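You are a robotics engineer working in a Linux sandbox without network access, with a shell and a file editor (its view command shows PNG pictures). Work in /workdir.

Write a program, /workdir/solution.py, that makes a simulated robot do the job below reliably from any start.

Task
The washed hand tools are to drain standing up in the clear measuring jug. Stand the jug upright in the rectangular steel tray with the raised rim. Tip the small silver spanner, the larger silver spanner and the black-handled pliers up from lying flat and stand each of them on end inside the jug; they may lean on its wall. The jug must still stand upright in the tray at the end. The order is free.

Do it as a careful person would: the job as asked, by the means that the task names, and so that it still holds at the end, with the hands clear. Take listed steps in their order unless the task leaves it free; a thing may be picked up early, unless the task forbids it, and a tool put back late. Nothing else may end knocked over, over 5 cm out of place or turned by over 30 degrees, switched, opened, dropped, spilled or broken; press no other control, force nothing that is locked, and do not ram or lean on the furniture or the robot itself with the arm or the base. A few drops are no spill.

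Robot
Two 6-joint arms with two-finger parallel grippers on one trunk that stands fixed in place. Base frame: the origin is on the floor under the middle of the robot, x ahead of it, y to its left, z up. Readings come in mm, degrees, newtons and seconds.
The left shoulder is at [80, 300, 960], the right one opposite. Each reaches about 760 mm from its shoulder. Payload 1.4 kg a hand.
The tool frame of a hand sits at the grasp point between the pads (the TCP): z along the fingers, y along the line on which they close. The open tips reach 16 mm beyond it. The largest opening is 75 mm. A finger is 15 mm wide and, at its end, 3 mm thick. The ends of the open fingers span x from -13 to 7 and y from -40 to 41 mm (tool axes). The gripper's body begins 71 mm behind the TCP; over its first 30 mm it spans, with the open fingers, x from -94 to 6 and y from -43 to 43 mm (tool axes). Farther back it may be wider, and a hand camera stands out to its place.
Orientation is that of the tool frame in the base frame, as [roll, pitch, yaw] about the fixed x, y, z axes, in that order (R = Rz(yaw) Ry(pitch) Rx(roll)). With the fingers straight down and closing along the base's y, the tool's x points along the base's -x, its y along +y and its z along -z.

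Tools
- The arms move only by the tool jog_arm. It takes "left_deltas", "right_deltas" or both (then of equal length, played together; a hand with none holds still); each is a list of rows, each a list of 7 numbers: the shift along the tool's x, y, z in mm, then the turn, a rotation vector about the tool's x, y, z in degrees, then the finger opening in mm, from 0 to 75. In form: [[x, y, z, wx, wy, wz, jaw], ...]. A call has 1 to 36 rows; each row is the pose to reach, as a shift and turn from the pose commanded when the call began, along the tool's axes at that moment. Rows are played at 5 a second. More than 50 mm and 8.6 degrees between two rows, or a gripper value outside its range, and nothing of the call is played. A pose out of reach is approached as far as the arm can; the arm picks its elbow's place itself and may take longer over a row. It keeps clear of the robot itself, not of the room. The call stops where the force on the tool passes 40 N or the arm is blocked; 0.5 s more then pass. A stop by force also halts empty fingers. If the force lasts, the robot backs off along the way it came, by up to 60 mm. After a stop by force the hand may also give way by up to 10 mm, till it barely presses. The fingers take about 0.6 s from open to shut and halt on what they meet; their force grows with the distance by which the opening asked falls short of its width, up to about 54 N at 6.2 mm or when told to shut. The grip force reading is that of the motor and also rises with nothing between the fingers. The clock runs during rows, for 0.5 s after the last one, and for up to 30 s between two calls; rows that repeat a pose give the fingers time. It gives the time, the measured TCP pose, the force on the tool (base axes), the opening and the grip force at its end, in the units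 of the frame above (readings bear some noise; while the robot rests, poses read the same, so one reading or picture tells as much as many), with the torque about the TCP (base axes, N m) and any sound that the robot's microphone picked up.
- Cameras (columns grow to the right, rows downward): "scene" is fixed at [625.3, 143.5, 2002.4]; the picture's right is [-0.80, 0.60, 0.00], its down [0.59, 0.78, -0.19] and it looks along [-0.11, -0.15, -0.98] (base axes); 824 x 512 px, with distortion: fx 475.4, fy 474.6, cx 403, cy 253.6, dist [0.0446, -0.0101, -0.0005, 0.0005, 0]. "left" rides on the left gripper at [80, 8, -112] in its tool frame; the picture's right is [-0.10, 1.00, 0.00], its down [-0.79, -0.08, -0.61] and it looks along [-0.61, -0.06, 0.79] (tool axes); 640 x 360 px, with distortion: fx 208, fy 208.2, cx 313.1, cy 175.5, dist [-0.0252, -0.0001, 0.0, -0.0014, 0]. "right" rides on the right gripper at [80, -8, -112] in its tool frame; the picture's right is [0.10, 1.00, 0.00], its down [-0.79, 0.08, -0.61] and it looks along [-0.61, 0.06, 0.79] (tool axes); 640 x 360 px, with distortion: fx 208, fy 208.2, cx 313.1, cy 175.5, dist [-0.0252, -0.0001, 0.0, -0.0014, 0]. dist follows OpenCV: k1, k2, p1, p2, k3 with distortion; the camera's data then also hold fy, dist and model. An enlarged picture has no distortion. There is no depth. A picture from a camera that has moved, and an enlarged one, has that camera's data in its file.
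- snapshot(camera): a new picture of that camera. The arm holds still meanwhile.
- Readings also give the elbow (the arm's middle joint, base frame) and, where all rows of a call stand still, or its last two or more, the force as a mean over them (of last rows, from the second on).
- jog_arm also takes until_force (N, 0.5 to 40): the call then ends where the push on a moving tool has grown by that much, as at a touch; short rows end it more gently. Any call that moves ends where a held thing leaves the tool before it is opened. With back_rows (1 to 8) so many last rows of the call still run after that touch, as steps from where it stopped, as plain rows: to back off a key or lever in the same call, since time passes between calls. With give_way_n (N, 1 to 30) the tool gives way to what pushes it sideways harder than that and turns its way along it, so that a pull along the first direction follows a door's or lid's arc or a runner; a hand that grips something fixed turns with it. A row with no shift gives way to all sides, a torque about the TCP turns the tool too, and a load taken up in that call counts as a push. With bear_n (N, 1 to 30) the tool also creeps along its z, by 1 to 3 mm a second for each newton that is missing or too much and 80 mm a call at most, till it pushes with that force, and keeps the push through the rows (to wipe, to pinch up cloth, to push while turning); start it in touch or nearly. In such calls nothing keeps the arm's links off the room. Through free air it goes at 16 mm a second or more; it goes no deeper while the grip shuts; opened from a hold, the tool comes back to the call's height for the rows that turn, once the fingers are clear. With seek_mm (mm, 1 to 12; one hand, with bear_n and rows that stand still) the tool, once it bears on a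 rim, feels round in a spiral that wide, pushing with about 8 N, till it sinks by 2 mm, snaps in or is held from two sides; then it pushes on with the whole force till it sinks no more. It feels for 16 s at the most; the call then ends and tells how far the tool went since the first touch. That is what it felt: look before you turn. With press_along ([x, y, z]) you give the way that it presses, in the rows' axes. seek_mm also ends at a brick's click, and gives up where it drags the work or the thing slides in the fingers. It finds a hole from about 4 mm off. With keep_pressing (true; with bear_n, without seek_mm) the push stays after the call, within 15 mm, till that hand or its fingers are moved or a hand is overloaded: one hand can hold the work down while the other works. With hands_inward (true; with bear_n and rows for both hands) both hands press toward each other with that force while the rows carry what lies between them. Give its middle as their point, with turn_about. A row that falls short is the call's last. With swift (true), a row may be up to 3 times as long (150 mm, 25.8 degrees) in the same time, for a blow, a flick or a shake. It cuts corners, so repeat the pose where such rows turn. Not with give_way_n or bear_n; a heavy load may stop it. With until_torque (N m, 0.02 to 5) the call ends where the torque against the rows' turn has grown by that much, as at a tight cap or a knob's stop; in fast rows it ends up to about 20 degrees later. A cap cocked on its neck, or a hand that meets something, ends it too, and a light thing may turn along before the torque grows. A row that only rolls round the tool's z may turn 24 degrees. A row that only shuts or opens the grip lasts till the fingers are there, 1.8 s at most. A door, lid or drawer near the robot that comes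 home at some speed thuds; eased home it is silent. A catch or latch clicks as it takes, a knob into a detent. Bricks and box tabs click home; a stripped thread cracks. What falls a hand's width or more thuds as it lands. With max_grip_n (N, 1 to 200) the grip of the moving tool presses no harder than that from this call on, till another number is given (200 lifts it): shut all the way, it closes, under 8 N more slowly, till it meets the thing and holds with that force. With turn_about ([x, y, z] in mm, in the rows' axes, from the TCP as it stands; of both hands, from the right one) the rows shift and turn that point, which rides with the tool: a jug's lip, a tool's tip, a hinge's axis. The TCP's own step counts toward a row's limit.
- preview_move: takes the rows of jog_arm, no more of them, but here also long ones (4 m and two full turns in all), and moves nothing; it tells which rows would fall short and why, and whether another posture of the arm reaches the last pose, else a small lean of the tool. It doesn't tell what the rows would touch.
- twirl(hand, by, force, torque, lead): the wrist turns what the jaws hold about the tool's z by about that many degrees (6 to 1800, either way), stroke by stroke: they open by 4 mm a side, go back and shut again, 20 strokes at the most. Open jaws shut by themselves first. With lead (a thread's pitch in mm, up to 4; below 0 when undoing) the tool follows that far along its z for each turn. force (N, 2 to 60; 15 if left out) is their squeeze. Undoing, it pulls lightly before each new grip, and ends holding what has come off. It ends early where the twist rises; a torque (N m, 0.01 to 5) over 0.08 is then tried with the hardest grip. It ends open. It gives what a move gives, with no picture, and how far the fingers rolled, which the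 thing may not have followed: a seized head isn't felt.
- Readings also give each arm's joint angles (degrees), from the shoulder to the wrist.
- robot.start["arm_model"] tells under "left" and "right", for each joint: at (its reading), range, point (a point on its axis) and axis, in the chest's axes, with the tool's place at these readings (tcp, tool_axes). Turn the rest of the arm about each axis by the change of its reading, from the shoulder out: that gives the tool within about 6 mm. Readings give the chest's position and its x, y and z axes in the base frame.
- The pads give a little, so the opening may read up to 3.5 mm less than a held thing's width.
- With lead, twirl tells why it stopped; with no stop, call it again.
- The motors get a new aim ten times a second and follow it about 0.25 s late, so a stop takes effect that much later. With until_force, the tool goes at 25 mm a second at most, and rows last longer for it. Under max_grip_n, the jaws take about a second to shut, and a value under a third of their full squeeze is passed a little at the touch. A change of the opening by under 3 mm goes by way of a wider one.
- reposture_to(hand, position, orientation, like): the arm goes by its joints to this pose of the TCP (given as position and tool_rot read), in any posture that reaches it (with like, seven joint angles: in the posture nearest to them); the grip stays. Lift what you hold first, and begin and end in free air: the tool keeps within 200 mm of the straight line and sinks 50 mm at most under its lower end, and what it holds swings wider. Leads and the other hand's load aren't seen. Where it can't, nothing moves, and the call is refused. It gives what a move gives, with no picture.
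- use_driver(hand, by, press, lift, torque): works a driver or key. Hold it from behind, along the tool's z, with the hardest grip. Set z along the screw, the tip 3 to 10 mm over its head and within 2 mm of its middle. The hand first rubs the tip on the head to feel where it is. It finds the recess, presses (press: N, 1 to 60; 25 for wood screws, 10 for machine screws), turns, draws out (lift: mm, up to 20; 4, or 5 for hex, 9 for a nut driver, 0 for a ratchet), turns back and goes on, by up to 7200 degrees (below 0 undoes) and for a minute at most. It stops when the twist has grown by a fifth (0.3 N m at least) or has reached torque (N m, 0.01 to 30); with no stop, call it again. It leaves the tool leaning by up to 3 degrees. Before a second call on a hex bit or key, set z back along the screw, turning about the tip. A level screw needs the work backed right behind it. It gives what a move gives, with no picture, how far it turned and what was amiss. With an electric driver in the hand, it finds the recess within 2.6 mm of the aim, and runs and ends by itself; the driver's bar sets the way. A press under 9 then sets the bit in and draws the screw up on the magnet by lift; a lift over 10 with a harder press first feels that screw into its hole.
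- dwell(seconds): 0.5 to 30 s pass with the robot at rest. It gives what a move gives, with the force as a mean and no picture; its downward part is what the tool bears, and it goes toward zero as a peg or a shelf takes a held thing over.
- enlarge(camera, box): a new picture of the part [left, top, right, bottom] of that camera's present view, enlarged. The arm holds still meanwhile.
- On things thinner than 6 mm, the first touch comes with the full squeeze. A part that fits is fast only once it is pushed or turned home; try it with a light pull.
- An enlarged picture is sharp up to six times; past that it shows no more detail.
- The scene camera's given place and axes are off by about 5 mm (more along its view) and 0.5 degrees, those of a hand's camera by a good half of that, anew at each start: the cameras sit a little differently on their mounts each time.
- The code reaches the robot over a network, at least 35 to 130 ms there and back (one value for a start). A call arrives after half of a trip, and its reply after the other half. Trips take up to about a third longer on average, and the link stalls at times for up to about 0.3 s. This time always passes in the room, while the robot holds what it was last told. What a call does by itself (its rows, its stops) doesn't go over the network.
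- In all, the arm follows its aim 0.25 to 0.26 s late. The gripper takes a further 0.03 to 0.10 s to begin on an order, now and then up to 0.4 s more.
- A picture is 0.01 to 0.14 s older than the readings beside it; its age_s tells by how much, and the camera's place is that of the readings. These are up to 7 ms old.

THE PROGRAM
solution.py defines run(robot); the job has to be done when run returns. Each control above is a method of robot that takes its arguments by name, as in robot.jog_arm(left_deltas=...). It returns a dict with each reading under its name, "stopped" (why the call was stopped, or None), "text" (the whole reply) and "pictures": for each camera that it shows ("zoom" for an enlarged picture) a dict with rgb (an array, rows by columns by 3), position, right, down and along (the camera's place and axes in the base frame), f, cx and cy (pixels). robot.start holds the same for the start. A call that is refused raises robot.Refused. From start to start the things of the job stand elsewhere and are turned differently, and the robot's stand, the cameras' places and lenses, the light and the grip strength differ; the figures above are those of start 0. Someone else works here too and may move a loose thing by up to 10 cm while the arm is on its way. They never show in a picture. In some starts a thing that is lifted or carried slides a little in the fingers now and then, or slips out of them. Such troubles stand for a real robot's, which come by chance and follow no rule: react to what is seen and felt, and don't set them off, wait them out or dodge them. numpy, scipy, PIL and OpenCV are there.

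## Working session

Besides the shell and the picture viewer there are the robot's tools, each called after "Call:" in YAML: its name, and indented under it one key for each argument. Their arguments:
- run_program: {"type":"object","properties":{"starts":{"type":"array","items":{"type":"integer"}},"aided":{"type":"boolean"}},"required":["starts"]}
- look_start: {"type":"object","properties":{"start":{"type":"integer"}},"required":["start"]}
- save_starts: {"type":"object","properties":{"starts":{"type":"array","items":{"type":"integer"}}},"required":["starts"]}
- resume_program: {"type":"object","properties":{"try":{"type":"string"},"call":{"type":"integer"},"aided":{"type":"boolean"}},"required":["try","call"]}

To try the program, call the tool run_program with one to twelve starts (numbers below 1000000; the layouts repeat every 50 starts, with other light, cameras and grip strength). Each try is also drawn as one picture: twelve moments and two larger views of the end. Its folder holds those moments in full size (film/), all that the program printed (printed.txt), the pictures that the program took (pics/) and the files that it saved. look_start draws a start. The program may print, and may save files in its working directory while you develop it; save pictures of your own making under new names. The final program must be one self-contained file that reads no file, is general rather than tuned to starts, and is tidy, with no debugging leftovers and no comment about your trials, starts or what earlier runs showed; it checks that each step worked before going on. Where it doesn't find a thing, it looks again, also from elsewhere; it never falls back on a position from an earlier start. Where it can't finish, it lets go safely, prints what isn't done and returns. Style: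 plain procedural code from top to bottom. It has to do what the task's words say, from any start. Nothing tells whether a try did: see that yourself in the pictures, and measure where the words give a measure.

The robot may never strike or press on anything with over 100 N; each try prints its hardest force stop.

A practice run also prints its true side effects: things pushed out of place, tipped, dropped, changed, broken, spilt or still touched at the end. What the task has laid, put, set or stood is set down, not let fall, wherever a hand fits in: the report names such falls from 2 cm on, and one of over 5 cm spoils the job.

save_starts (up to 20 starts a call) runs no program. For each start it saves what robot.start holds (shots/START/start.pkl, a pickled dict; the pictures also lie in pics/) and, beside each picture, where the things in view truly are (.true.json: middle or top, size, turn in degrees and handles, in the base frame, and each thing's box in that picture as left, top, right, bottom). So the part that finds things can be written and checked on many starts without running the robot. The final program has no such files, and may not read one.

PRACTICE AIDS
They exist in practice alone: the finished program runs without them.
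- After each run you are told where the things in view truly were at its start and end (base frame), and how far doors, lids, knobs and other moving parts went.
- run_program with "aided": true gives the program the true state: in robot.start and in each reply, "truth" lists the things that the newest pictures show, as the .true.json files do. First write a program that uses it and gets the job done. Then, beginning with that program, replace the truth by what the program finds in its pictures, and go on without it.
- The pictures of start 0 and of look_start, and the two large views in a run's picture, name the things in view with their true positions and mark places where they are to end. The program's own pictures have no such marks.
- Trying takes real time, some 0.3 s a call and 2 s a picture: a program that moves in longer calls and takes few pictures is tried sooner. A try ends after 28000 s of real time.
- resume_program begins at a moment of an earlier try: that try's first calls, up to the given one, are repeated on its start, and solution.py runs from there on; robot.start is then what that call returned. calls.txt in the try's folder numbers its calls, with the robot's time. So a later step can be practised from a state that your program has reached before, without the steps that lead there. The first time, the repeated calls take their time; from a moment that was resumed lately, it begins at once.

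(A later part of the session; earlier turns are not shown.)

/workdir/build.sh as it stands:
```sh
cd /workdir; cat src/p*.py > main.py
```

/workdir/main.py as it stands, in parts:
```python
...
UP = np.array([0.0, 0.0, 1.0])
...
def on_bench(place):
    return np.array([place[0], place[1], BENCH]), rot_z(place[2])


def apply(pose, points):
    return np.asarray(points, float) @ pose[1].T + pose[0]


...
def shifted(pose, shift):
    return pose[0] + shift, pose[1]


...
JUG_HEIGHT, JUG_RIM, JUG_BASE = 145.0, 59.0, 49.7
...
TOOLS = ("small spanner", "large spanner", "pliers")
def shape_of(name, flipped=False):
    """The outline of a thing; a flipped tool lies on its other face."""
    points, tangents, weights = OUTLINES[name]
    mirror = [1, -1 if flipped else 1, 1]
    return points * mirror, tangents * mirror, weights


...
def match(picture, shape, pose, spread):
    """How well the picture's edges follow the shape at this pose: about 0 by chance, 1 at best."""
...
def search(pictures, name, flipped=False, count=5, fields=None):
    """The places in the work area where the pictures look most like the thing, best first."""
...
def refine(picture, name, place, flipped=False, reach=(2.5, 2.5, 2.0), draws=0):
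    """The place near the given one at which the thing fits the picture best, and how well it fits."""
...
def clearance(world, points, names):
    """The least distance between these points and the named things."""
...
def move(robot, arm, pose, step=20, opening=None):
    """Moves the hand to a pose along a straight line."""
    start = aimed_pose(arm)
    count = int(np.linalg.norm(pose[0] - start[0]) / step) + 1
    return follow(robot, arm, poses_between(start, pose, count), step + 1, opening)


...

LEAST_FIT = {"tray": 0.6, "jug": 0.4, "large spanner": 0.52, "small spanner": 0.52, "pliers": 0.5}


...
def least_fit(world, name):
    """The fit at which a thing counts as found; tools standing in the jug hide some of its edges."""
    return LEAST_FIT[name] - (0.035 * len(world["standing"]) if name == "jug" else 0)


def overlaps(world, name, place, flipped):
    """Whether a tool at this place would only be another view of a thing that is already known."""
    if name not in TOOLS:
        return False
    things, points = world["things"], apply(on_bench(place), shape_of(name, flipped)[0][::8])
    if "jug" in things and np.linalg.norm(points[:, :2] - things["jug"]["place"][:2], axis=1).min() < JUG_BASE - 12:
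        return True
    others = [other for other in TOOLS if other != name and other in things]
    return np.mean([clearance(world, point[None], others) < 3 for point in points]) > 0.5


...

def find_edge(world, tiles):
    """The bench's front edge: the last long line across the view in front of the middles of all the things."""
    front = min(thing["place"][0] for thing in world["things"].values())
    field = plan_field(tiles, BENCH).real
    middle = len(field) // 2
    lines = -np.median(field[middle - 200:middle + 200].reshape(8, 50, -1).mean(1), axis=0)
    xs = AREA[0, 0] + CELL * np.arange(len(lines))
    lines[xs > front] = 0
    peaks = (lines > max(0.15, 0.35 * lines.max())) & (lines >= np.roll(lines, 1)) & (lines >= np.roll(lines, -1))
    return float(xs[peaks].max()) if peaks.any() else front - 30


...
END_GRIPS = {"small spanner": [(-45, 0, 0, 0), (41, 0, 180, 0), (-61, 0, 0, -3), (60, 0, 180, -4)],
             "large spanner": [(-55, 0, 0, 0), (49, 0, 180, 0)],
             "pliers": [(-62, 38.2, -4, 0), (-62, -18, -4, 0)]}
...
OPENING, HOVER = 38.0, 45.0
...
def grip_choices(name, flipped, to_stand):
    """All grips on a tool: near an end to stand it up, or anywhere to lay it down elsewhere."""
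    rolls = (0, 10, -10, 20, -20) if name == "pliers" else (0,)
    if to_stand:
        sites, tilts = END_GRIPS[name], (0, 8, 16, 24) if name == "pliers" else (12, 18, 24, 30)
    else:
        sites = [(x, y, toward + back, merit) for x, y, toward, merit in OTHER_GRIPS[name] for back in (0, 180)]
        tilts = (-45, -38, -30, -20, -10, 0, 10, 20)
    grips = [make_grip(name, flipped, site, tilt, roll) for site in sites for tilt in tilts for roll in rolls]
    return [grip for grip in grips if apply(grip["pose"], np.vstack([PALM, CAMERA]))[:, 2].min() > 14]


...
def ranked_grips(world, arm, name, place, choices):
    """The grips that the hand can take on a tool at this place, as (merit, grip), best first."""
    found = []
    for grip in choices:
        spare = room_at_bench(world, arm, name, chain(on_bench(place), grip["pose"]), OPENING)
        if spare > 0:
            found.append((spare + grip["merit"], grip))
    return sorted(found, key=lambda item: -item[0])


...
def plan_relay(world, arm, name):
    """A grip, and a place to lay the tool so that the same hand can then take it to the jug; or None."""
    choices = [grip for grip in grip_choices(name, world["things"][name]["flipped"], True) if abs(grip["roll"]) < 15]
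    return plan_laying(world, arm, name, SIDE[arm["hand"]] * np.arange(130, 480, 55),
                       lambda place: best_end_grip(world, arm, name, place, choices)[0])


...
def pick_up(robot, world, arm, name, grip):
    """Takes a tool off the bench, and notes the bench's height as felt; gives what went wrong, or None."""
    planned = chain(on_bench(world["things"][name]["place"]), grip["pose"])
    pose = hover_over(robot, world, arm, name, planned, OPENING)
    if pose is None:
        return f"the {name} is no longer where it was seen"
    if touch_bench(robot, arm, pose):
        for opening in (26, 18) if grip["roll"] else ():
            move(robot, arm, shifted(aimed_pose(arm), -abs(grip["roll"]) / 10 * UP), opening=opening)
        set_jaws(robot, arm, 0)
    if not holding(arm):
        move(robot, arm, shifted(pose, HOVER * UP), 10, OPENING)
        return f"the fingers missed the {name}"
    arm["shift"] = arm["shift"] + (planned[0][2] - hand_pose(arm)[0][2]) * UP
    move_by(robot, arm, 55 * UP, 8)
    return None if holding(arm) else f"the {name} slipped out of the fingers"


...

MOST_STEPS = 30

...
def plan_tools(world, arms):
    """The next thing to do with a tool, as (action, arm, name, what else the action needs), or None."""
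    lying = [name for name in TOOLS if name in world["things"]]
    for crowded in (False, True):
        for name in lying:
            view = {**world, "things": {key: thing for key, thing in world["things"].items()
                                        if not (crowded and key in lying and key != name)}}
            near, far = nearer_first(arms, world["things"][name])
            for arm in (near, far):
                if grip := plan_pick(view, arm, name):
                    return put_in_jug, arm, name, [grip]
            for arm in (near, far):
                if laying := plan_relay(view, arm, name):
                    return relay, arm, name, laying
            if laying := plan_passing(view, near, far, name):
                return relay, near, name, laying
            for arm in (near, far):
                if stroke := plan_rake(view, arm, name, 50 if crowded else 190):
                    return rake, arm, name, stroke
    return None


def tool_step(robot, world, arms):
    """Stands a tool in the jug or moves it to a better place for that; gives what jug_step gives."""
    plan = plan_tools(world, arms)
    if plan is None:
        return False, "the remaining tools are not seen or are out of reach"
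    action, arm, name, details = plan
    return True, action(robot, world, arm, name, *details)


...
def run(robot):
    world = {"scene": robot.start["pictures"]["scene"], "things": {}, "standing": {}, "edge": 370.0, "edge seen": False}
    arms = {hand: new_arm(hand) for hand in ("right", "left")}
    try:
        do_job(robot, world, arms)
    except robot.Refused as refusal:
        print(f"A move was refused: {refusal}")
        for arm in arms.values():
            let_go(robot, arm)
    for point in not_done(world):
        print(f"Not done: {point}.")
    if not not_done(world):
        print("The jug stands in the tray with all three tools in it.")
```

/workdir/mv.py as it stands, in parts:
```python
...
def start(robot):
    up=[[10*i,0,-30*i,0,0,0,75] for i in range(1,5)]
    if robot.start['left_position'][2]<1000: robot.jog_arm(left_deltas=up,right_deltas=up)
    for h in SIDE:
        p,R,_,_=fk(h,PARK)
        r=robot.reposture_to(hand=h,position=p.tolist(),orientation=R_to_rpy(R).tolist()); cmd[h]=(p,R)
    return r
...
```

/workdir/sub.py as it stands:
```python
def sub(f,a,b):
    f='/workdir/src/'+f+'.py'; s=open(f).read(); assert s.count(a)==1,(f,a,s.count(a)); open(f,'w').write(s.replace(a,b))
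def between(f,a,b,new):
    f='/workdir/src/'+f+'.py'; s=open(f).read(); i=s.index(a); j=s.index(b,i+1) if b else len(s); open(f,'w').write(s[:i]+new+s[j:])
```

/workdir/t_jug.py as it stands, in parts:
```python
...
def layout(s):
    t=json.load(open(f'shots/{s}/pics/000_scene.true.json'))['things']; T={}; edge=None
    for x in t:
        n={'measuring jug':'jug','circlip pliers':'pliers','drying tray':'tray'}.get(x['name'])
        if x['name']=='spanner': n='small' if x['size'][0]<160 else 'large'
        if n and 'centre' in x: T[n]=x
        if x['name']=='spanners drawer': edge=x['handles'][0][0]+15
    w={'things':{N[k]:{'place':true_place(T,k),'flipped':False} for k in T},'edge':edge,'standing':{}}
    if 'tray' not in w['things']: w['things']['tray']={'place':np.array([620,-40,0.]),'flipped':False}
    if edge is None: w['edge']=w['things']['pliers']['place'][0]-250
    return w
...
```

```bash
cd /workdir && python - <<'EOF'
from sub import *
sub('p5','''LEAST_FIT = {"tray": 0.6, "jug": 0.4, "large spanner": 0.52, "small spanner": 0.52, "pliers": 0.5}
''','''LEAST_FIT = {"tray": 0.6, "jug": 0.4, "large spanner": 0.54, "small spanner": 0.56, "pliers": 0.5}
LEAST_CROSSWISE_FIT = {"large spanner": 0.35, "small spanner": 0.38, "pliers": 0.12}
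''')
between('p5','def overlaps','def find_edge','''def impossible(world, name, place, flipped):
    """Whether a thing at this place would be off the bench, or only another view of one already known."""
    if world["edge seen"] and place[0] < world["edge"] - 5:
        return True
    if name not in TOOLS:
        return False
    things, points = world["things"], apply(on_bench(place), shape_of(name, flipped)[0][::8])
    if "jug" in things and np.linalg.norm(points[:, :2] - things["jug"]["place"][:2], axis=1).min() < JUG_BASE - 12:
        return True
    others = [other for other in TOOLS if other != name and other in things]
    return np.mean([clearance(world, point[None], others) < 3 for point in points]) > 0.5


def has_ends(picture, name, place, flipped):
    """Whether a tool's crosswise edges show too; any long straight thing would match the others."""
    points, tangents, weights = shape_of(name, flipped)
    crosswise = points, tangents, weights * tangents[:, 1] ** 2
    return name not in TOOLS or match(picture, crosswise, on_bench(place), 1) > LEAST_CROSSWISE_FIT[name]


def best_find(world, name, pictures, closer_look, fields):
    """The thing where the pictures suggest it and a closer look bears it out, or None."""
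    faces = (False, True) if name in TOOLS else (False,)
    guesses = [(score, place, flipped) for flipped in faces for score, place in search(pictures, name, flipped, 10, fields)]
    guesses = sorted((g for g in guesses if not impossible(world, name, *g[1:])), key=lambda g: -g[0])
    best = None
    for score, place, flipped in guesses[:8]:
        if score > 0.5 * least_fit(world, name) and (best is None or score > best["fit"] - 0.2):
            picture = closer_look(place)
            fit, place = refine(picture, name, place, flipped)
            if fit > (best["fit"] if best else least_fit(world, name)) and has_ends(picture, name, place, flipped):
                best = {"place": place, "flipped": flipped, "fit": fit}
    return best


''')
sub('p7','''    rolls = (0, 10, -10, 20, -20) if name == "pliers" else (0,)
    if to_stand:
        sites, tilts = END_GRIPS[name], (0, 8, 16, 24) if name == "pliers" else (12, 18, 24, 30)
''','''    rolls = (0, 10, -10, 20, -20) if name == "pliers" else (0,)
    if to_stand:
        sites, tilts, rolls = END_GRIPS[name], (0, 8, 16, 24) if name == "pliers" else (12, 18, 24, 30), rolls[:3]
''')
sub('p7','''    choices = [grip for grip in grip_choices(name, world["things"][name]["flipped"], True) if abs(grip["roll"]) < 15]
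''','''    choices = grip_choices(name, world["things"][name]["flipped"], True)
''')
sub('p7','''        if spare > 0:
            found.append((spare + grip["merit"], grip))
''','''        if spare > 0:
            failures = sum(np.linalg.norm(grip["pose"][0] - failed) < 12 for failed in world["failed grips"][name])
            found.append((spare + grip["merit"] - 3 * failures, grip))
''')
sub('p8','''        move(robot, arm, shifted(pose, HOVER * UP), 10, OPENING)
''','''        world["failed grips"][name].append(grip["pose"][0])
        move(robot, arm, shifted(pose, HOVER * UP), 10, OPENING)
''')
sub('p9','''    world = {"scene": robot.start["pictures"]["scene"], "things": {}, "standing": {}, "edge": 370.0, "edge seen": False}
''','''    world = {"scene": robot.start["pictures"]["scene"], "things": {}, "standing": {}, "edge": 370.0, "edge seen": False,
             "failed grips": {name: [] for name in TOOLS}, "setbacks": dict.fromkeys(TOOLS, 0)}
''')
sub('p9','''    lying = [name for name in TOOLS if name in world["things"]]
    for crowded in (False, True):
        for name in lying:
''','''    lying = [name for name in TOOLS if name in world["things"]]
    for crowded in (False, True):
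        for name in [name for name in lying if world["setbacks"][name] < MOST_SETBACKS]:
''')
sub('p9','''    return True, action(robot, world, arm, name, *details)
''','''    trouble = action(robot, world, arm, name, *details)
    world["setbacks"][name] += bool(trouble)
    return True, trouble
''')
sub('p9','MOST_STEPS = 30','MOST_STEPS, MOST_SETBACKS = 36, 7')
s=open('t_jug.py').read().replace("'standing':{}}","'standing':{},'failed grips':{n:[] for n in TOOLS},'setbacks':dict.fromkeys(TOOLS,0)}"); open('t_jug.py','w').write(s)
EOF
sh build.sh; (timeout 570 python t_stress.py 0 20 > /tmp/s1.txt 2>&1;  timeout 400 python t_stress.py 100 160 >> /tmp/s1.txt 2>&1 ) & timeout 560 python t_stress.py 20 100; wait; cut -c1-200 /tmp/s1.txt
```

```text
23 tr True Rs:lay(490) Rs l:rake75(90) l:lay(209) Rl:lay(525) Rl p:rake0(62) pb-10 11s
79 tr True s:lay(252) Rs:lay(210) Rs l:lay(138) Rl:lay(255) Rl p:rake0(70) p:lay(38) pb-10 15s
0  True s l p:lay(29) pb10 1s
1  True s l:lay(30) l pb-10 2s
2  True s:lay(5) s l pb-10 1s
3  True s:lay(28) s l:rake75(80) l p:rake0(54) pb-10 3s
4  True s l:lay(36) l pb-10 1s
5  True s:lay(30) s l pb-10 1s
6  True s l p:lay(87) p 1s
7  True s l p:lay(73) pb-10 1s
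8  True s l:rake0(60) l p:rake0(120) pb10 1s
9  True s:rake75(70) s l:rake0(21) l p:rake0(130) pb10 1s
10  True s l:rake75(140) l p:rake0(46) pb-10 1s
11  True s l:lay(25) l pb10 1s
12  True s l:lay(93) l p:lay(41) pb10 1s
13  True s:lay(9) s l p 1s
14  True s:lay(8) s l p:lay(64) pb-10 2s
15  True s l:lay(6) l p:lay(18) pb10 2s
16  True s l p:lay(29) pb10 1s
17  True s l pb10 1s
18  True s l:lay(33) l p:lay(79) p 1s
19  True s:lay(23) s l p:rake0(32) pb-10 1s
129 no jug plan ('tray', array([ 537.5, -317.5,  -68. ]), array([679.9,  72.8,  91.2]))
```

```bash
cd /workdir; ls; wc -l src/p*.py main.py solution.py; cat dev_solution.py
```

```text
__pycache__
build.sh
dev.py
dev_solution.py
devwrap.py
fit1.py
fit2.pkl
fit2.py
fit3.py
hi.py
kin.py
lg.py
main.py
manh.py
models.py
mv.py
pics
runs
shots
solution.py
src
src_v1
start0
sub.py
summ.py
t_cal.py
t_cal2.py
t_cal3.py
t_edge.py
t_find.py
t_fp.py
t_jt.py
t_jug.py
t_jug2.py
t_plan.py
t_rake.py
t_reach.py
t_stress.py
t_tools.py
   185 src/p1.py
   142 src/p2.py
   179 src/p3.py
   225 src/p4.py
   199 src/p5.py
   124 src/p6.py
   235 src/p7.py
   137 src/p8.py
    94 src/p9.py
  1520 main.py
     7 solution.py
  3047 total
import sys
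sys.path.insert(0,'/workdir')
import devwrap, main
devwrap.trace('refine','find_edge','calibrate','calibrate_hand','plan_jug','move_jug','lower_to_touch','survey','plan_pick','plan_relay','plan_rake','pick_up','lay_down','rake','stand_in_jug','touch_bench','seen_from_hand','still_there','change_in_jug','lower_into_jug','put_in_jug','look_around','carry_jug','best_find')
devwrap.inhand()
def run(robot):
    main.run(devwrap.wrap(robot))
```

```bash
cd /workdir; sh build.sh; cat src/p1.py src/p2.py src/p3.py
```

```text
"""Stand the measuring jug in the tray, then stand two spanners and the pliers in the jug.

Lengths are in mm and angles in degrees. A pose is a pair (position, rotation matrix) in the
base frame; the place of a thing on the bench is (x, y, yaw).
"""
import cv2
import numpy as np
from scipy.fft import fft2, ifft2, next_fast_len
from scipy.ndimage import map_coordinates
from scipy.optimize import least_squares, minimize
from scipy.spatial import cKDTree
from scipy.spatial.transform import Rotation

BENCH = 900.0
UP = np.array([0.0, 0.0, 1.0])
SIDE = {"left": 1.0, "right": -1.0}


# ---------------------------------------------------------------- geometry

def unit(v):
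    v = np.asarray(v, float)
    return v / (np.linalg.norm(v, axis=-1, keepdims=True) + 1e-12)


def wrap(angle):
    return (angle + 180) % 360 - 180


def azimuth(v):
    return np.degrees(np.arctan2(v[1], v[0]))


def turn(vector):
    return Rotation.from_rotvec(vector, degrees=True).as_matrix()


def turn_vector(R):
    return Rotation.from_matrix(R).as_rotvec(degrees=True)


def rot_x(angle):
    c, s = np.cos(np.radians(angle)), np.sin(np.radians(angle))
    return np.array([[1, 0, 0], [0, c, -s], [0, s, c]])


def rot_y(angle):
    c, s = np.cos(np.radians(angle)), np.sin(np.radians(angle))
    return np.array([[c, 0, s], [0, 1, 0], [-s, 0, c]])


def rot_z(angle):
    c, s = np.cos(np.radians(angle)), np.sin(np.radians(angle))
    return np.array([[c, -s, 0], [s, c, 0], [0, 0, 1]])


def on_bench(place):
    return np.array([place[0], place[1], BENCH]), rot_z(place[2])


def apply(pose, points):
    return np.asarray(points, float) @ pose[1].T + pose[0]


def chain(a, b):
    return a[0] + a[1] @ b[0], a[1] @ b[1]


def inverse(pose):
    return -pose[1].T @ pose[0], pose[1].T


def shifted(pose, shift):
    return pose[0] + shift, pose[1]


# ---------------------------------------------------------------- shapes of the things

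JUG_HEIGHT, JUG_RIM, JUG_BASE = 145.0, 59.0, 49.7
JUG_FLOOR = 4.0
TRAY_HALF, TRAY_HEIGHT, TRAY_FLOOR = np.array([119.0, 89.0]), 18.0, 4.0


def arc(x, y, radius, z, start=0, end=360):
    a = np.radians(np.linspace(start, end, max(6, int(abs(end - start) / 6))))
    return np.c_[x + radius * np.cos(a), y + radius * np.sin(a), np.full(len(a), z)]


def polyline(points, z):
    return np.c_[np.array(points, float), np.full(len(points), z)]


def outline(curves, step=2.0):
    """Evenly spaced points, their tangents and their weights along (curve, weight) pairs."""
    points, tangents, weights = [], [], []
    for curve, weight in curves:
        run = np.r_[0, np.cumsum(np.linalg.norm(np.diff(curve, axis=0), axis=1))]
        count = max(1, round(run[-1] / step))
        at = (np.arange(count) + 0.5) * run[-1] / count
        behind, ahead = (np.stack([np.interp(at + d, run, c) for c in curve.T], 1) for d in (-0.3, 0.3))
        points.append((behind + ahead) / 2)
        tangents.append(unit(ahead - behind))
        weights.append(np.full(count, float(weight)))
    return np.vstack(points), np.vstack(tangents), np.concatenate(weights)


def spanner_outline(ring, ring_out, ring_in, head, head_out, gap, half_widths, z):
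    xs = [ring + 0.85 * ring_out, ring + ring_out + 8, head - head_out - 20, head - head_out - 8,
          head - 0.78 * head_out]
    mouth = np.degrees(np.arcsin(gap / head_out))
    curves = [(arc(ring, 0, ring_out, z + 1, 38, 322), 1), (arc(ring, 0, ring_in, z + 3), 1),
              (arc(head, 0, head_out, z, 15 + mouth, 140), 1), (arc(head, 0, head_out, z, 15 - mouth, -140), 1)]
    for s in (1, -1):
        jaw = polyline([[-1, s * gap], [0.85 * head_out, s * gap]], z + 1) @ rot_z(15).T + [head, 0, 0]
        curves += [(polyline(np.c_[xs, s * np.array(half_widths)], z), 0.5), (jaw, 1)]
    return outline(curves)


HANDLE_A = np.array([[-88, 38.7], [-70, 38.7], [-60, 38.1], [-50, 36.1], [-40, 32.8], [-20, 24.3],
                     [0, 15.2], [13.5, 8.9]])
HANDLE_B = np.array([[-92.5, -12.3], [-80, -15.1], [-70, -17.1], [-60, -18.1], [-50, -18.2], [-40, -17.7],
                     [-20, -15.2], [0, -11.6], [13, -9.2]])


def pliers_outline():
    curves = [(arc(38.2, 0, 8.4, 9), 1)]
    for middle in (HANDLE_A, HANDLE_B):
        across = 5 * unit(np.gradient(middle, axis=0)) @ [[0, 1], [-1, 0]]
        one, other = middle + across, middle - across
        curves += [(polyline(one, 6), 0.7), (polyline(other, 6), 0.7),
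                   (polyline([one[0], other[0]], 6), 2), (polyline([one[-1], other[-1]], 7), 1)]
    for edge in ([[14.4, 10.4], [30, 5]], [[12, 4.7], [22, 0.5]], [[12, -5.2], [30, 3.5]],
                 [[15, -10.9], [31, -5]], [[44, 7], [49.5, 8.4], [80, 4.7]], [[44, -7.4], [49.5, -7.9], [78, -4.5]],
                 [[80, 3.1], [87, 3.2]], [[78.5, -3], [86, -3.2]], [[55, 0], [78, 0]]):
        curves.append((polyline(edge, 7), 1))
    return outline(curves)


def tray_outline(eye=None):
    """The tray's rim; with the eye's place in its frame, also the foot of the walls that face the eye."""
    corners = [arc(*(signs * (TRAY_HALF - 12)), 12, TRAY_HEIGHT - 1, 90 * i, 90 * i + 90)
               for i, signs in enumerate(np.array([[1, 1], [-1, 1], [-1, -1], [1, -1]]))]
    points, tangents, weights = outline([(np.vstack(corners + [corners[0][:1]]), 1)], 5)
    inward = np.cross(UP, tangents)
    facing = ((eye - points) * inward).sum(1) > 0 if eye is not None else np.zeros(len(points), bool)
    foot = points + 6.5 * inward - 10.5 * UP
    return np.vstack([points, foot[facing]]), np.vstack([tangents, tangents[facing]]), np.r_[weights, weights[facing]]


def jug_outline(eye=None):
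    """The jug's edges, its handle toward +x; with the eye's place in its frame, also its flanks."""
    spout = [[-41.7, 41.7], [-56, 23.5], [-67, 9.5], [-71, 3], [-71, -3], [-67, -9.5], [-56, -23.5], [-41.7, -41.7]]
    curves = [(arc(0, 0, JUG_RIM, JUG_HEIGHT - 1, -135, 135), 1), (polyline(spout, JUG_HEIGHT - 1), 1.5),
              (arc(0, 0, JUG_BASE, 3), 0.7), (arc(0, 0, 41.5, 2), 0.3)]
    curves += [(polyline([[62, y], [88, y]], 133), 2) for y in (11, -11)]
    if eye is not None:
        bar = np.array([94.0, 0, 0])
        section = np.array([6.5, 11, 0])
        across = section * unit(section * np.cross(UP, eye - bar))
        curves += [(bar + s * across + np.outer([35, 120], UP), 0.5) for s in (1, -1)]
        reach = JUG_BASE + (JUG_RIM - JUG_BASE) * eye[2] / JUG_HEIGHT
        if np.hypot(eye[0], eye[1]) > 1.1 * reach:
            spread = np.degrees(np.arccos(reach / np.hypot(eye[0], eye[1])))
            flank = np.array([[JUG_BASE, 0, 5], [JUG_RIM - 2, 0, 120]])
            curves += [(flank @ rot_z(azimuth(eye) + s * spread).T, 0.5) for s in (1, -1)]
    return outline(curves, 4)


OUTLINES = {
    "small spanner": spanner_outline(-62.3, 8.2, 5.7, 61, 11.5, 5.1, [5.2, 4.5, 5.4, 6.3, 7.4], 3.5),
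    "large spanner": spanner_outline(-76.2, 10.8, 7.3, 75, 15, 6.6, [6.9, 6.1, 7.2, 8.3, 9.7], 4.5),
    "pliers": pliers_outline(),
    "tray": tray_outline(),
    "jug": jug_outline(),
}
TOOLS = ("small spanner", "large spanner", "pliers")


def shape_of(name, flipped=False):
    """The outline of a thing; a flipped tool lies on its other face."""
    points, tangents, weights = OUTLINES[name]
    mirror = [1, -1 if flipped else 1, 1]
    return points * mirror, tangents * mirror, weights


# ---------------------------------------------------------------- pictures

def project(picture, points):
    """Pixel places of points; those behind the camera or far to its side land outside the picture."""
    d = np.asarray(points, float) - picture["position"]
    depth = np.maximum(d @ picture["along"], 1e-3)
    x, y = np.clip(d @ picture["right"] / depth, -2.4, 2.4), np.clip(d @ picture["down"] / depth, -2, 2)
    if "dist" in picture:
        k1, k2, p1, p2, k3 = picture["dist"]
        r = np.minimum(x * x + y * y, 4)
        gain = 1 + r * (k1 + r * (k2 + r * k3))
        x, y = x * gain + 2 * p1 * x * y + p2 * (r + 2 * x * x), y * gain + p1 * (r + 2 * y * y) + 2 * p2 * x * y
    return np.stack([picture["cx"] + picture["f"] * x, picture["cy"] + picture.get("fy", picture["f"]) * y], -1)


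def visible(picture, pixels, border=3):
    """Which of these pixels lie in the picture and are not hidden by the robot."""
    rows, columns = picture["rgb"].shape[:2]
    seen = ((pixels >= border) & (pixels < [columns - border, rows - border])).all(-1)
    if "hidden" in picture:
        seen[seen] = ~picture["hidden"][tuple(pixels[seen][:, ::-1].astype(int).T)]
    return seen


def log_grey(picture):
    return np.log(picture["rgb"].astype(np.float32).mean(2) + 12)


def edge_field(grey, valid=None, blur=1.0):
    """Edge directions as complex numbers of doubled angle, of length 1 at clear edges."""
    grey = cv2.GaussianBlur(grey, (0, 0), blur)
    slope = cv2.Sobel(grey, cv2.CV_32F, 1, 0) + 1j * cv2.Sobel(grey, cv2.CV_32F, 0, 1)
    valid = np.ones(grey.shape, bool) if valid is None else valid
    size = np.abs(slope).astype(np.float32)
    nearby = cv2.resize(cv2.medianBlur(size[::6, ::6].copy(), 5), size.shape[::-1])
    noise = 2.5 * np.minimum(nearby, np.median(size[valid])) + 0.008
    return (-slope ** 2 / (size ** 2 + noise ** 2) * valid).astype(np.complex64)


def smooth(field, sigma):
    return cv2.GaussianBlur(field.real.copy(), (0, 0), sigma) + 1j * cv2.GaussianBlur(field.imag.copy(), (0, 0), sigma)


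def edges(picture, spread):
    """The picture's edge field, spread over so many pixels."""
    cache = picture.setdefault("edges", {})
    if 0 not in cache:
        cache[0] = edge_field(log_grey(picture))
    if spread not in cache:
        cache[spread] = smooth(cache[0], spread)
    return cache[spread]


def match(picture, shape, pose, spread):
    """How well the picture's edges follow the shape at this pose: about 0 by chance, 1 at best."""
    points, tangents, weights = shape
    pixels = project(picture, apply(pose, points))
    step = project(picture, apply(pose, points + 0.3 * tangents)) - pixels
    seen = visible(picture, pixels)
    direction = np.exp(-2j * np.arctan2(step[seen, 1], step[seen, 0]))
    found = map_coordinates(edges(picture, spread), pixels[seen, ::-1].T, order=1)
    least_seen = picture.get("least seen", 0.6) * weights.sum()
    return float((found * direction).real @ weights[seen] / max(weights[seen].sum(), least_seen))


def best_fit(score, scales, spreads, draws=0, pull=0.002):
    """The parameters near zero, of about these sizes, that give the best score(parameters, spread)."""
    scales = np.array(scales, float)
    starts = np.vstack([np.zeros(len(scales)), np.random.default_rng(0).normal(size=(draws, len(scales)))])
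    ranked = sorted(starts, key=lambda s: pull * s @ s - score(s * scales, spreads[0]))
    results = []
    for x in ranked[:3]:
        for spread in spreads:
            simplex = x + np.vstack([np.zeros(len(x)), np.eye(len(x))]) * 0.4 * (spread + 0.5) / (spreads[0] + 0.5)
            result = minimize(lambda s: pull * s @ s - score(s * scales, spread), x, method="Nelder-Mead",
                              options={"initial_simplex": simplex, "xatol": 0.02, "fatol": 1e-3})
            x = result.x
        results.append((result.fun, x * scales))
    x = min(results, key=lambda r: r[0])[1]
    return x, score(x, spreads[-1])


# ---------------------------------------------------------------- finding things

AREA = np.array([[270.0, -680.0], [830.0, 680.0]])
CELL = 2


def plan_field(pictures, height):
    """The edge field of a level plane over the work area, rows along y and columns along x."""
    xs, ys = (np.arange(low, high) for low, high in AREA.T)
    grid = np.stack([*np.meshgrid(xs, ys), np.full((len(ys), len(xs)), height)], -1)
    total, cover = 0, 1e-6
    for picture in pictures:
        pixels = project(picture, grid).astype(np.float32)
        valid = visible(picture, pixels, 5)
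        if valid.any():
            grey = cv2.remap(log_grey(picture), pixels, None, cv2.INTER_LINEAR, borderMode=cv2.BORDER_REPLICATE)
            total, cover = total + edge_field(grey, valid), cover + valid
    field = smooth(total / cover + np.zeros(grid.shape[:2], np.complex64), 1.2)
    return field[::CELL, ::CELL]


def search(pictures, name, flipped=False, count=5, fields=None):
    """The places in the work area where the pictures look most like the thing, best first."""
    points, tangents, weights = shape_of(name, flipped)
    fields = {} if fields is None else fields
    layers = np.where(points[:, 2] > 100, JUG_HEIGHT - 3, np.where(points[:, 2] > 15, TRAY_HEIGHT, 4))
    columns, rows = ((AREA[1] - AREA[0]) / CELL).astype(int)
    size = next_fast_len(rows + 40), next_fast_len(columns + 40)
    for layer in set(layers) - set(fields):
        fields[layer] = fft2(plan_field(pictures, BENCH + layer).astype(np.complex64), size)
    best, best_yaw = np.full((rows, columns), -1.0), np.zeros((rows, columns))
    for yaw in np.arange(0, 180 if name == "tray" else 360, 6 if name == "jug" else 3):
        cells = np.round(points @ rot_z(yaw).T / CELL).astype(int)
        directions = np.exp(2j * np.radians(azimuth(tangents.T) + yaw)) * weights / weights.sum()
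        spectrum = 0
        for layer in set(layers):
            stamp, part = np.zeros(size, np.complex64), layers == layer
            np.add.at(stamp, (cells[part, 1], cells[part, 0]), directions[part])
            spectrum = spectrum + fields[layer] * fft2(stamp).conj()
        score = ifft2(spectrum).real[:rows, :columns]
        best_yaw[score > best] = yaw
        best = np.maximum(best, score)
    found = []
    for _ in range(count):
        row, column = np.unravel_index(best.argmax(), best.shape)
        found.append((best[row, column], np.r_[AREA[0] + CELL * np.array([column, row]), best_yaw[row, column]]))
        best[max(row - 5, 0):row + 6, max(column - 5, 0):column + 6] = -1
    return found


def refine(picture, name, place, flipped=False, reach=(2.5, 2.5, 2.0), draws=0):
    """The place near the given one at which the thing fits the picture best, and how well it fits."""
    shape = shape_of(name, flipped)
    if name == "jug":
        shape = jug_outline(apply(inverse(on_bench(place)), picture["position"]))
    x, score = best_fit(lambda x, spread: match(picture, shape, on_bench(place + x), spread),
                        reach, (3, 1), draws)
    return score, place + x


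# ---------------------------------------------------------------- the arms

JOINT_LOW = np.array([-148.0, -88.0, 30.0, -88.0, 2.0, -118.0])
JOINT_HIGH = np.array([173.0, 118.0, 175.0, 88.0, 178.0, 118.0])
UPPER_ARM, FOREARM, WRIST, TCP = 264.0, np.array([-60.0, 0, 245.0]), 73.8, np.array([44.0, 0, 166.6])
PARKED = np.array([-70.0, -15.0, 95.0, 70.0, 90.0, 0.0])


def arm_base(hand):
    return np.array([60.0, 300.0 * SIDE[hand], 960.0])


def forward(hand, q):
    """The pose of the hand at these six joint angles."""
    s = SIDE[hand]
    heading = rot_z(-s * q[0])
    R = rot_y(q[1] + q[2] + q[3])
    wrist = [20, 0, 0] + UPPER_ARM * rot_y(q[1])[:, 2] + rot_y(q[1] + q[2]) @ FOREARM + WRIST * R[:, 2]
    R = heading @ R @ rot_x(-s * (q[4] - 90)) @ rot_z(-s * q[5])
    return arm_base(hand) + heading @ wrist + R @ TCP, R


def backward(hand, pose):
    """The joint angles for a pose of the hand, or None where the arm is too short."""
    s = SIDE[hand]
    wrist = pose[0] - pose[1] @ TCP - arm_base(hand)
    heading = azimuth(wrist)
    M = rot_z(-heading) @ pose[1]
    pitch = np.arctan2(M[0, 2], M[2, 2]) % (2 * np.pi)
    out, up = np.hypot(wrist[0], wrist[1]) - 20 - WRIST * np.sin(pitch), wrist[2] - WRIST * np.cos(pitch)
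    span, forearm = np.hypot(out, up), np.hypot(FOREARM[0], FOREARM[2])
    if not 100 < span < UPPER_ARM + forearm:
        return None
    shoulder = np.arctan2(out, up) - np.arccos((span ** 2 + UPPER_ARM ** 2 - forearm ** 2) / (2 * UPPER_ARM * span))
    elbow = (np.arccos((span ** 2 - UPPER_ARM ** 2 - forearm ** 2) / (2 * UPPER_ARM * forearm))
             + np.arctan2(-FOREARM[0], FOREARM[2]))
    rest = np.degrees([shoulder, elbow, pitch - shoulder - elbow, s * np.arcsin(M[1, 2]), -s * np.arctan2(M[1, 0], M[1, 1])])
    return np.r_[-s * heading, rest] + [0, 0, 0, 0, 90, 0]


def new_arm(hand):
    """An arm's state: its calibration, the pose last commanded, the opening and the last reply."""
    return {"hand": hand, "offsets": np.zeros(6), "shift": np.zeros(3), "aim": None, "jaw": 75.0, "reply": None}


def true_pose(arm, q):
    return shifted(forward(arm["hand"], q + arm["offsets"]), arm["shift"])


def joints_for(arm, pose):
    q = backward(arm["hand"], shifted(pose, -arm["shift"]))
    return None if q is None else q - arm["offsets"]


def slack(arm, pose):
    """By how many degrees the tightest joint is short of its end at this pose."""
    q = joints_for(arm, pose)
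    return -99.0 if q is None else float(np.minimum(q - JOINT_LOW, JOINT_HIGH - q).min())


def read_pose(arm):
    hand, reply = arm["hand"], arm["reply"]
    return np.array(reply[hand + "_position"]), Rotation.from_euler("xyz", reply[hand + "_tool_rot"], degrees=True).as_matrix()


def read_joints(arm):
    return np.delete(np.array(arm["reply"][arm["hand"] + "_joint angles"]), 2)


def hand_pose(arm):
    return true_pose(arm, read_joints(arm))


def finger_points(opening, side):
    sections = [(16, -5, 3), (4, -16, 5), (-8, -27, 8), (-20, -38, 11), (-32, -50, 15), (-48, -70, 20),
                (-60, -100, 25), (-70, -100, 25)]
    return np.array([[x, side * (opening / 2 + d), z] for z, back, thickness in sections
                     for x in np.linspace(6.5, back, int((6.5 - back) / 25) + 2) for d in (0, thickness)])


PALM = np.array([[x, y, z] for x in (7, -25, -60, -95) for y in (-43, -20, 0, 20, 43) for z in (-68, -90)], float)
MOTORS = np.vstack([arc(-44, 0, 31, z)[:-1:7] for z in (-115, -150, -195)])
CAMERA = np.array([[x, y, z] for x, z in ((107, -124), (88, -139), (93, -104), (74, -119), (45, -112), (15, -112))
                   for y in (-20, 0, 20)], float)


def hand_points(opening):
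    return np.vstack([finger_points(opening, 1), finger_points(opening, -1), PALM, MOTORS, CAMERA])


def covered(picture, bodies):
    """The mask of the pixels that these convex bodies, each given by points, cover in a picture."""
    mask = np.zeros(picture["rgb"].shape[:2], np.uint8)
    for points in bodies:
        cv2.fillConvexPoly(mask, cv2.convexHull(project(picture, points).astype(np.int32)), 1)
    return cv2.dilate(mask, np.ones((11, 11), np.uint8)) > 0


def gripper_bodies(opening):
    return [finger_points(opening, 1), finger_points(opening, -1), np.vstack([PALM, MOTORS[:9]])]


def moved_picture(picture, motion):
    """The same picture, its camera's pose changed by a rigid motion."""
    axes = {axis: motion[1] @ picture[axis] for axis in ("right", "down", "along")}
    return {**picture, **axes, "position": apply(motion, picture["position"])}


def hand_view(picture, hand, q, opening):
    """A hand camera's picture with the camera given in the tool frame and the hand masked out."""
    view = moved_picture(picture, inverse(forward(hand, q)))
    return {**view, "q": q, "edges": {}, "hidden": covered(view, gripper_bodies(opening))}


# ---------------------------------------------------------------- calibration of a hand

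def straight_lines(view):
    """The picture's straight edges, as normals of their planes of sight (tool axes) and lengths."""
    grey = (255 * (view["rgb"].mean(2) / 255) ** 0.55).astype(np.uint8)
    ends = cv2.createLineSegmentDetector(cv2.LSD_REFINE_STD, 0.8, 0.6, 1.2).detect(grey)[0].reshape(-1, 2, 2)
    lengths = np.linalg.norm(ends[:, 0] - ends[:, 1], axis=1)
    middles = np.clip(ends.mean(1), 0, np.array(grey.shape[::-1]) - 1).astype(int)
    keep = (lengths > 16) & ~view["hidden"][middles[:, 1], middles[:, 0]]
    lens = np.array([[view["f"], 0, view["cx"]], [0, view["fy"], view["cy"]], [0, 0, 1]])
    flat = cv2.undistortPoints(ends[keep].reshape(-1, 1, 2).astype(float), lens, np.array(view["dist"], float))
    rays = flat.reshape(-1, 2, 2) @ np.array([view["right"], view["down"]]) + view["along"]
    return unit(np.cross(rays[:, 0], rays[:, 1])), lengths[keep]


def calibrate_turn(arm, views, tray_yaw):
    """Joint offsets with which the straight edges run along the room's and the tray's axes."""
    directions = np.hstack([np.eye(3), rot_z(tray_yaw)[:, :2]])
    lines = [straight_lines(view) for view in views]
    lengths = np.concatenate([line[1] for line in lines])
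    spread = np.array([[0.8, 0, 0, 0], [0, 0.3, 0, 0], [0, 0.3, 0, 0], [0, 2.4, 0, 0], [0, 0, 2.5, 0], [0, 0, 0, 4.0]])

    def score(x, tolerance):
        normals = np.vstack([line[0] @ forward(arm["hand"], view["q"] + spread @ x)[1].T
                             for view, line in zip(views, lines)])
        miss = np.abs(normals @ directions).min(1) / (0.004 * tolerance + 0.25 / lengths)
        return np.average(np.exp(-0.5 * miss ** 2), weights=np.minimum(lengths, 100))

    x, fit = best_fit(score, np.ones(4), (5, 2.5, 1), draws=600)
    return spread @ x, fit


def seen_near(view, pose, things):
    """One shape, in the base frame, of all the edges of the things near a hand at this pose."""
    parts = []
    for name, thing in things.items():
        frame = on_bench(thing["place"])
        eye = apply(chain(inverse(frame), pose), view["position"])
        points, tangents, weights = tray_outline(eye) if name == "tray" else shape_of(name, thing["flipped"])
        parts.append((apply(frame, points), tangents @ frame[1].T, weights / weights.sum() * (3 if name == "tray" else 1)))
    points, tangents, weights = (np.concatenate(part) for part in zip(*parts))
    near = np.linalg.norm(points - pose[0], axis=1) < 350
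    return points[near], tangents[near], weights[near]


def calibrate(arm, views, things):
    """Sets the arm's joint offsets and shift so that its views agree with the scene; gives the fit."""
    offsets, turn_fit = calibrate_turn(arm, views, things["tray"]["place"][2])
    shapes = [seen_near(view, forward(arm["hand"], view["q"] + offsets), things) for view in views]

    def varied(x):
        return {**arm, "shift": x[:3], "offsets": offsets + [x[3], x[4], x[5], x[6] - x[4] - x[5], x[7], x[8]]}

    def score(x, spread):
        trial = varied(np.r_[x, np.zeros(9 - len(x))])
        return np.mean([match(view, shape, inverse(true_pose(trial, view["q"])), spread)
                        for view, shape in zip(views, shapes)])

    shift, _ = best_fit(score, (12, 12, 10), (4, 2, 1), draws=900)
    x, fit = best_fit(lambda x, spread: score(x + np.r_[shift, np.zeros(6)], spread),
                      (5, 5, 3, 0.25, 0.6, 0.6, 0.25, 0.25, 0.25), (2.5, 1))
    arm.update(varied(x + np.r_[shift, np.zeros(6)]))
    return turn_fit, fit
```

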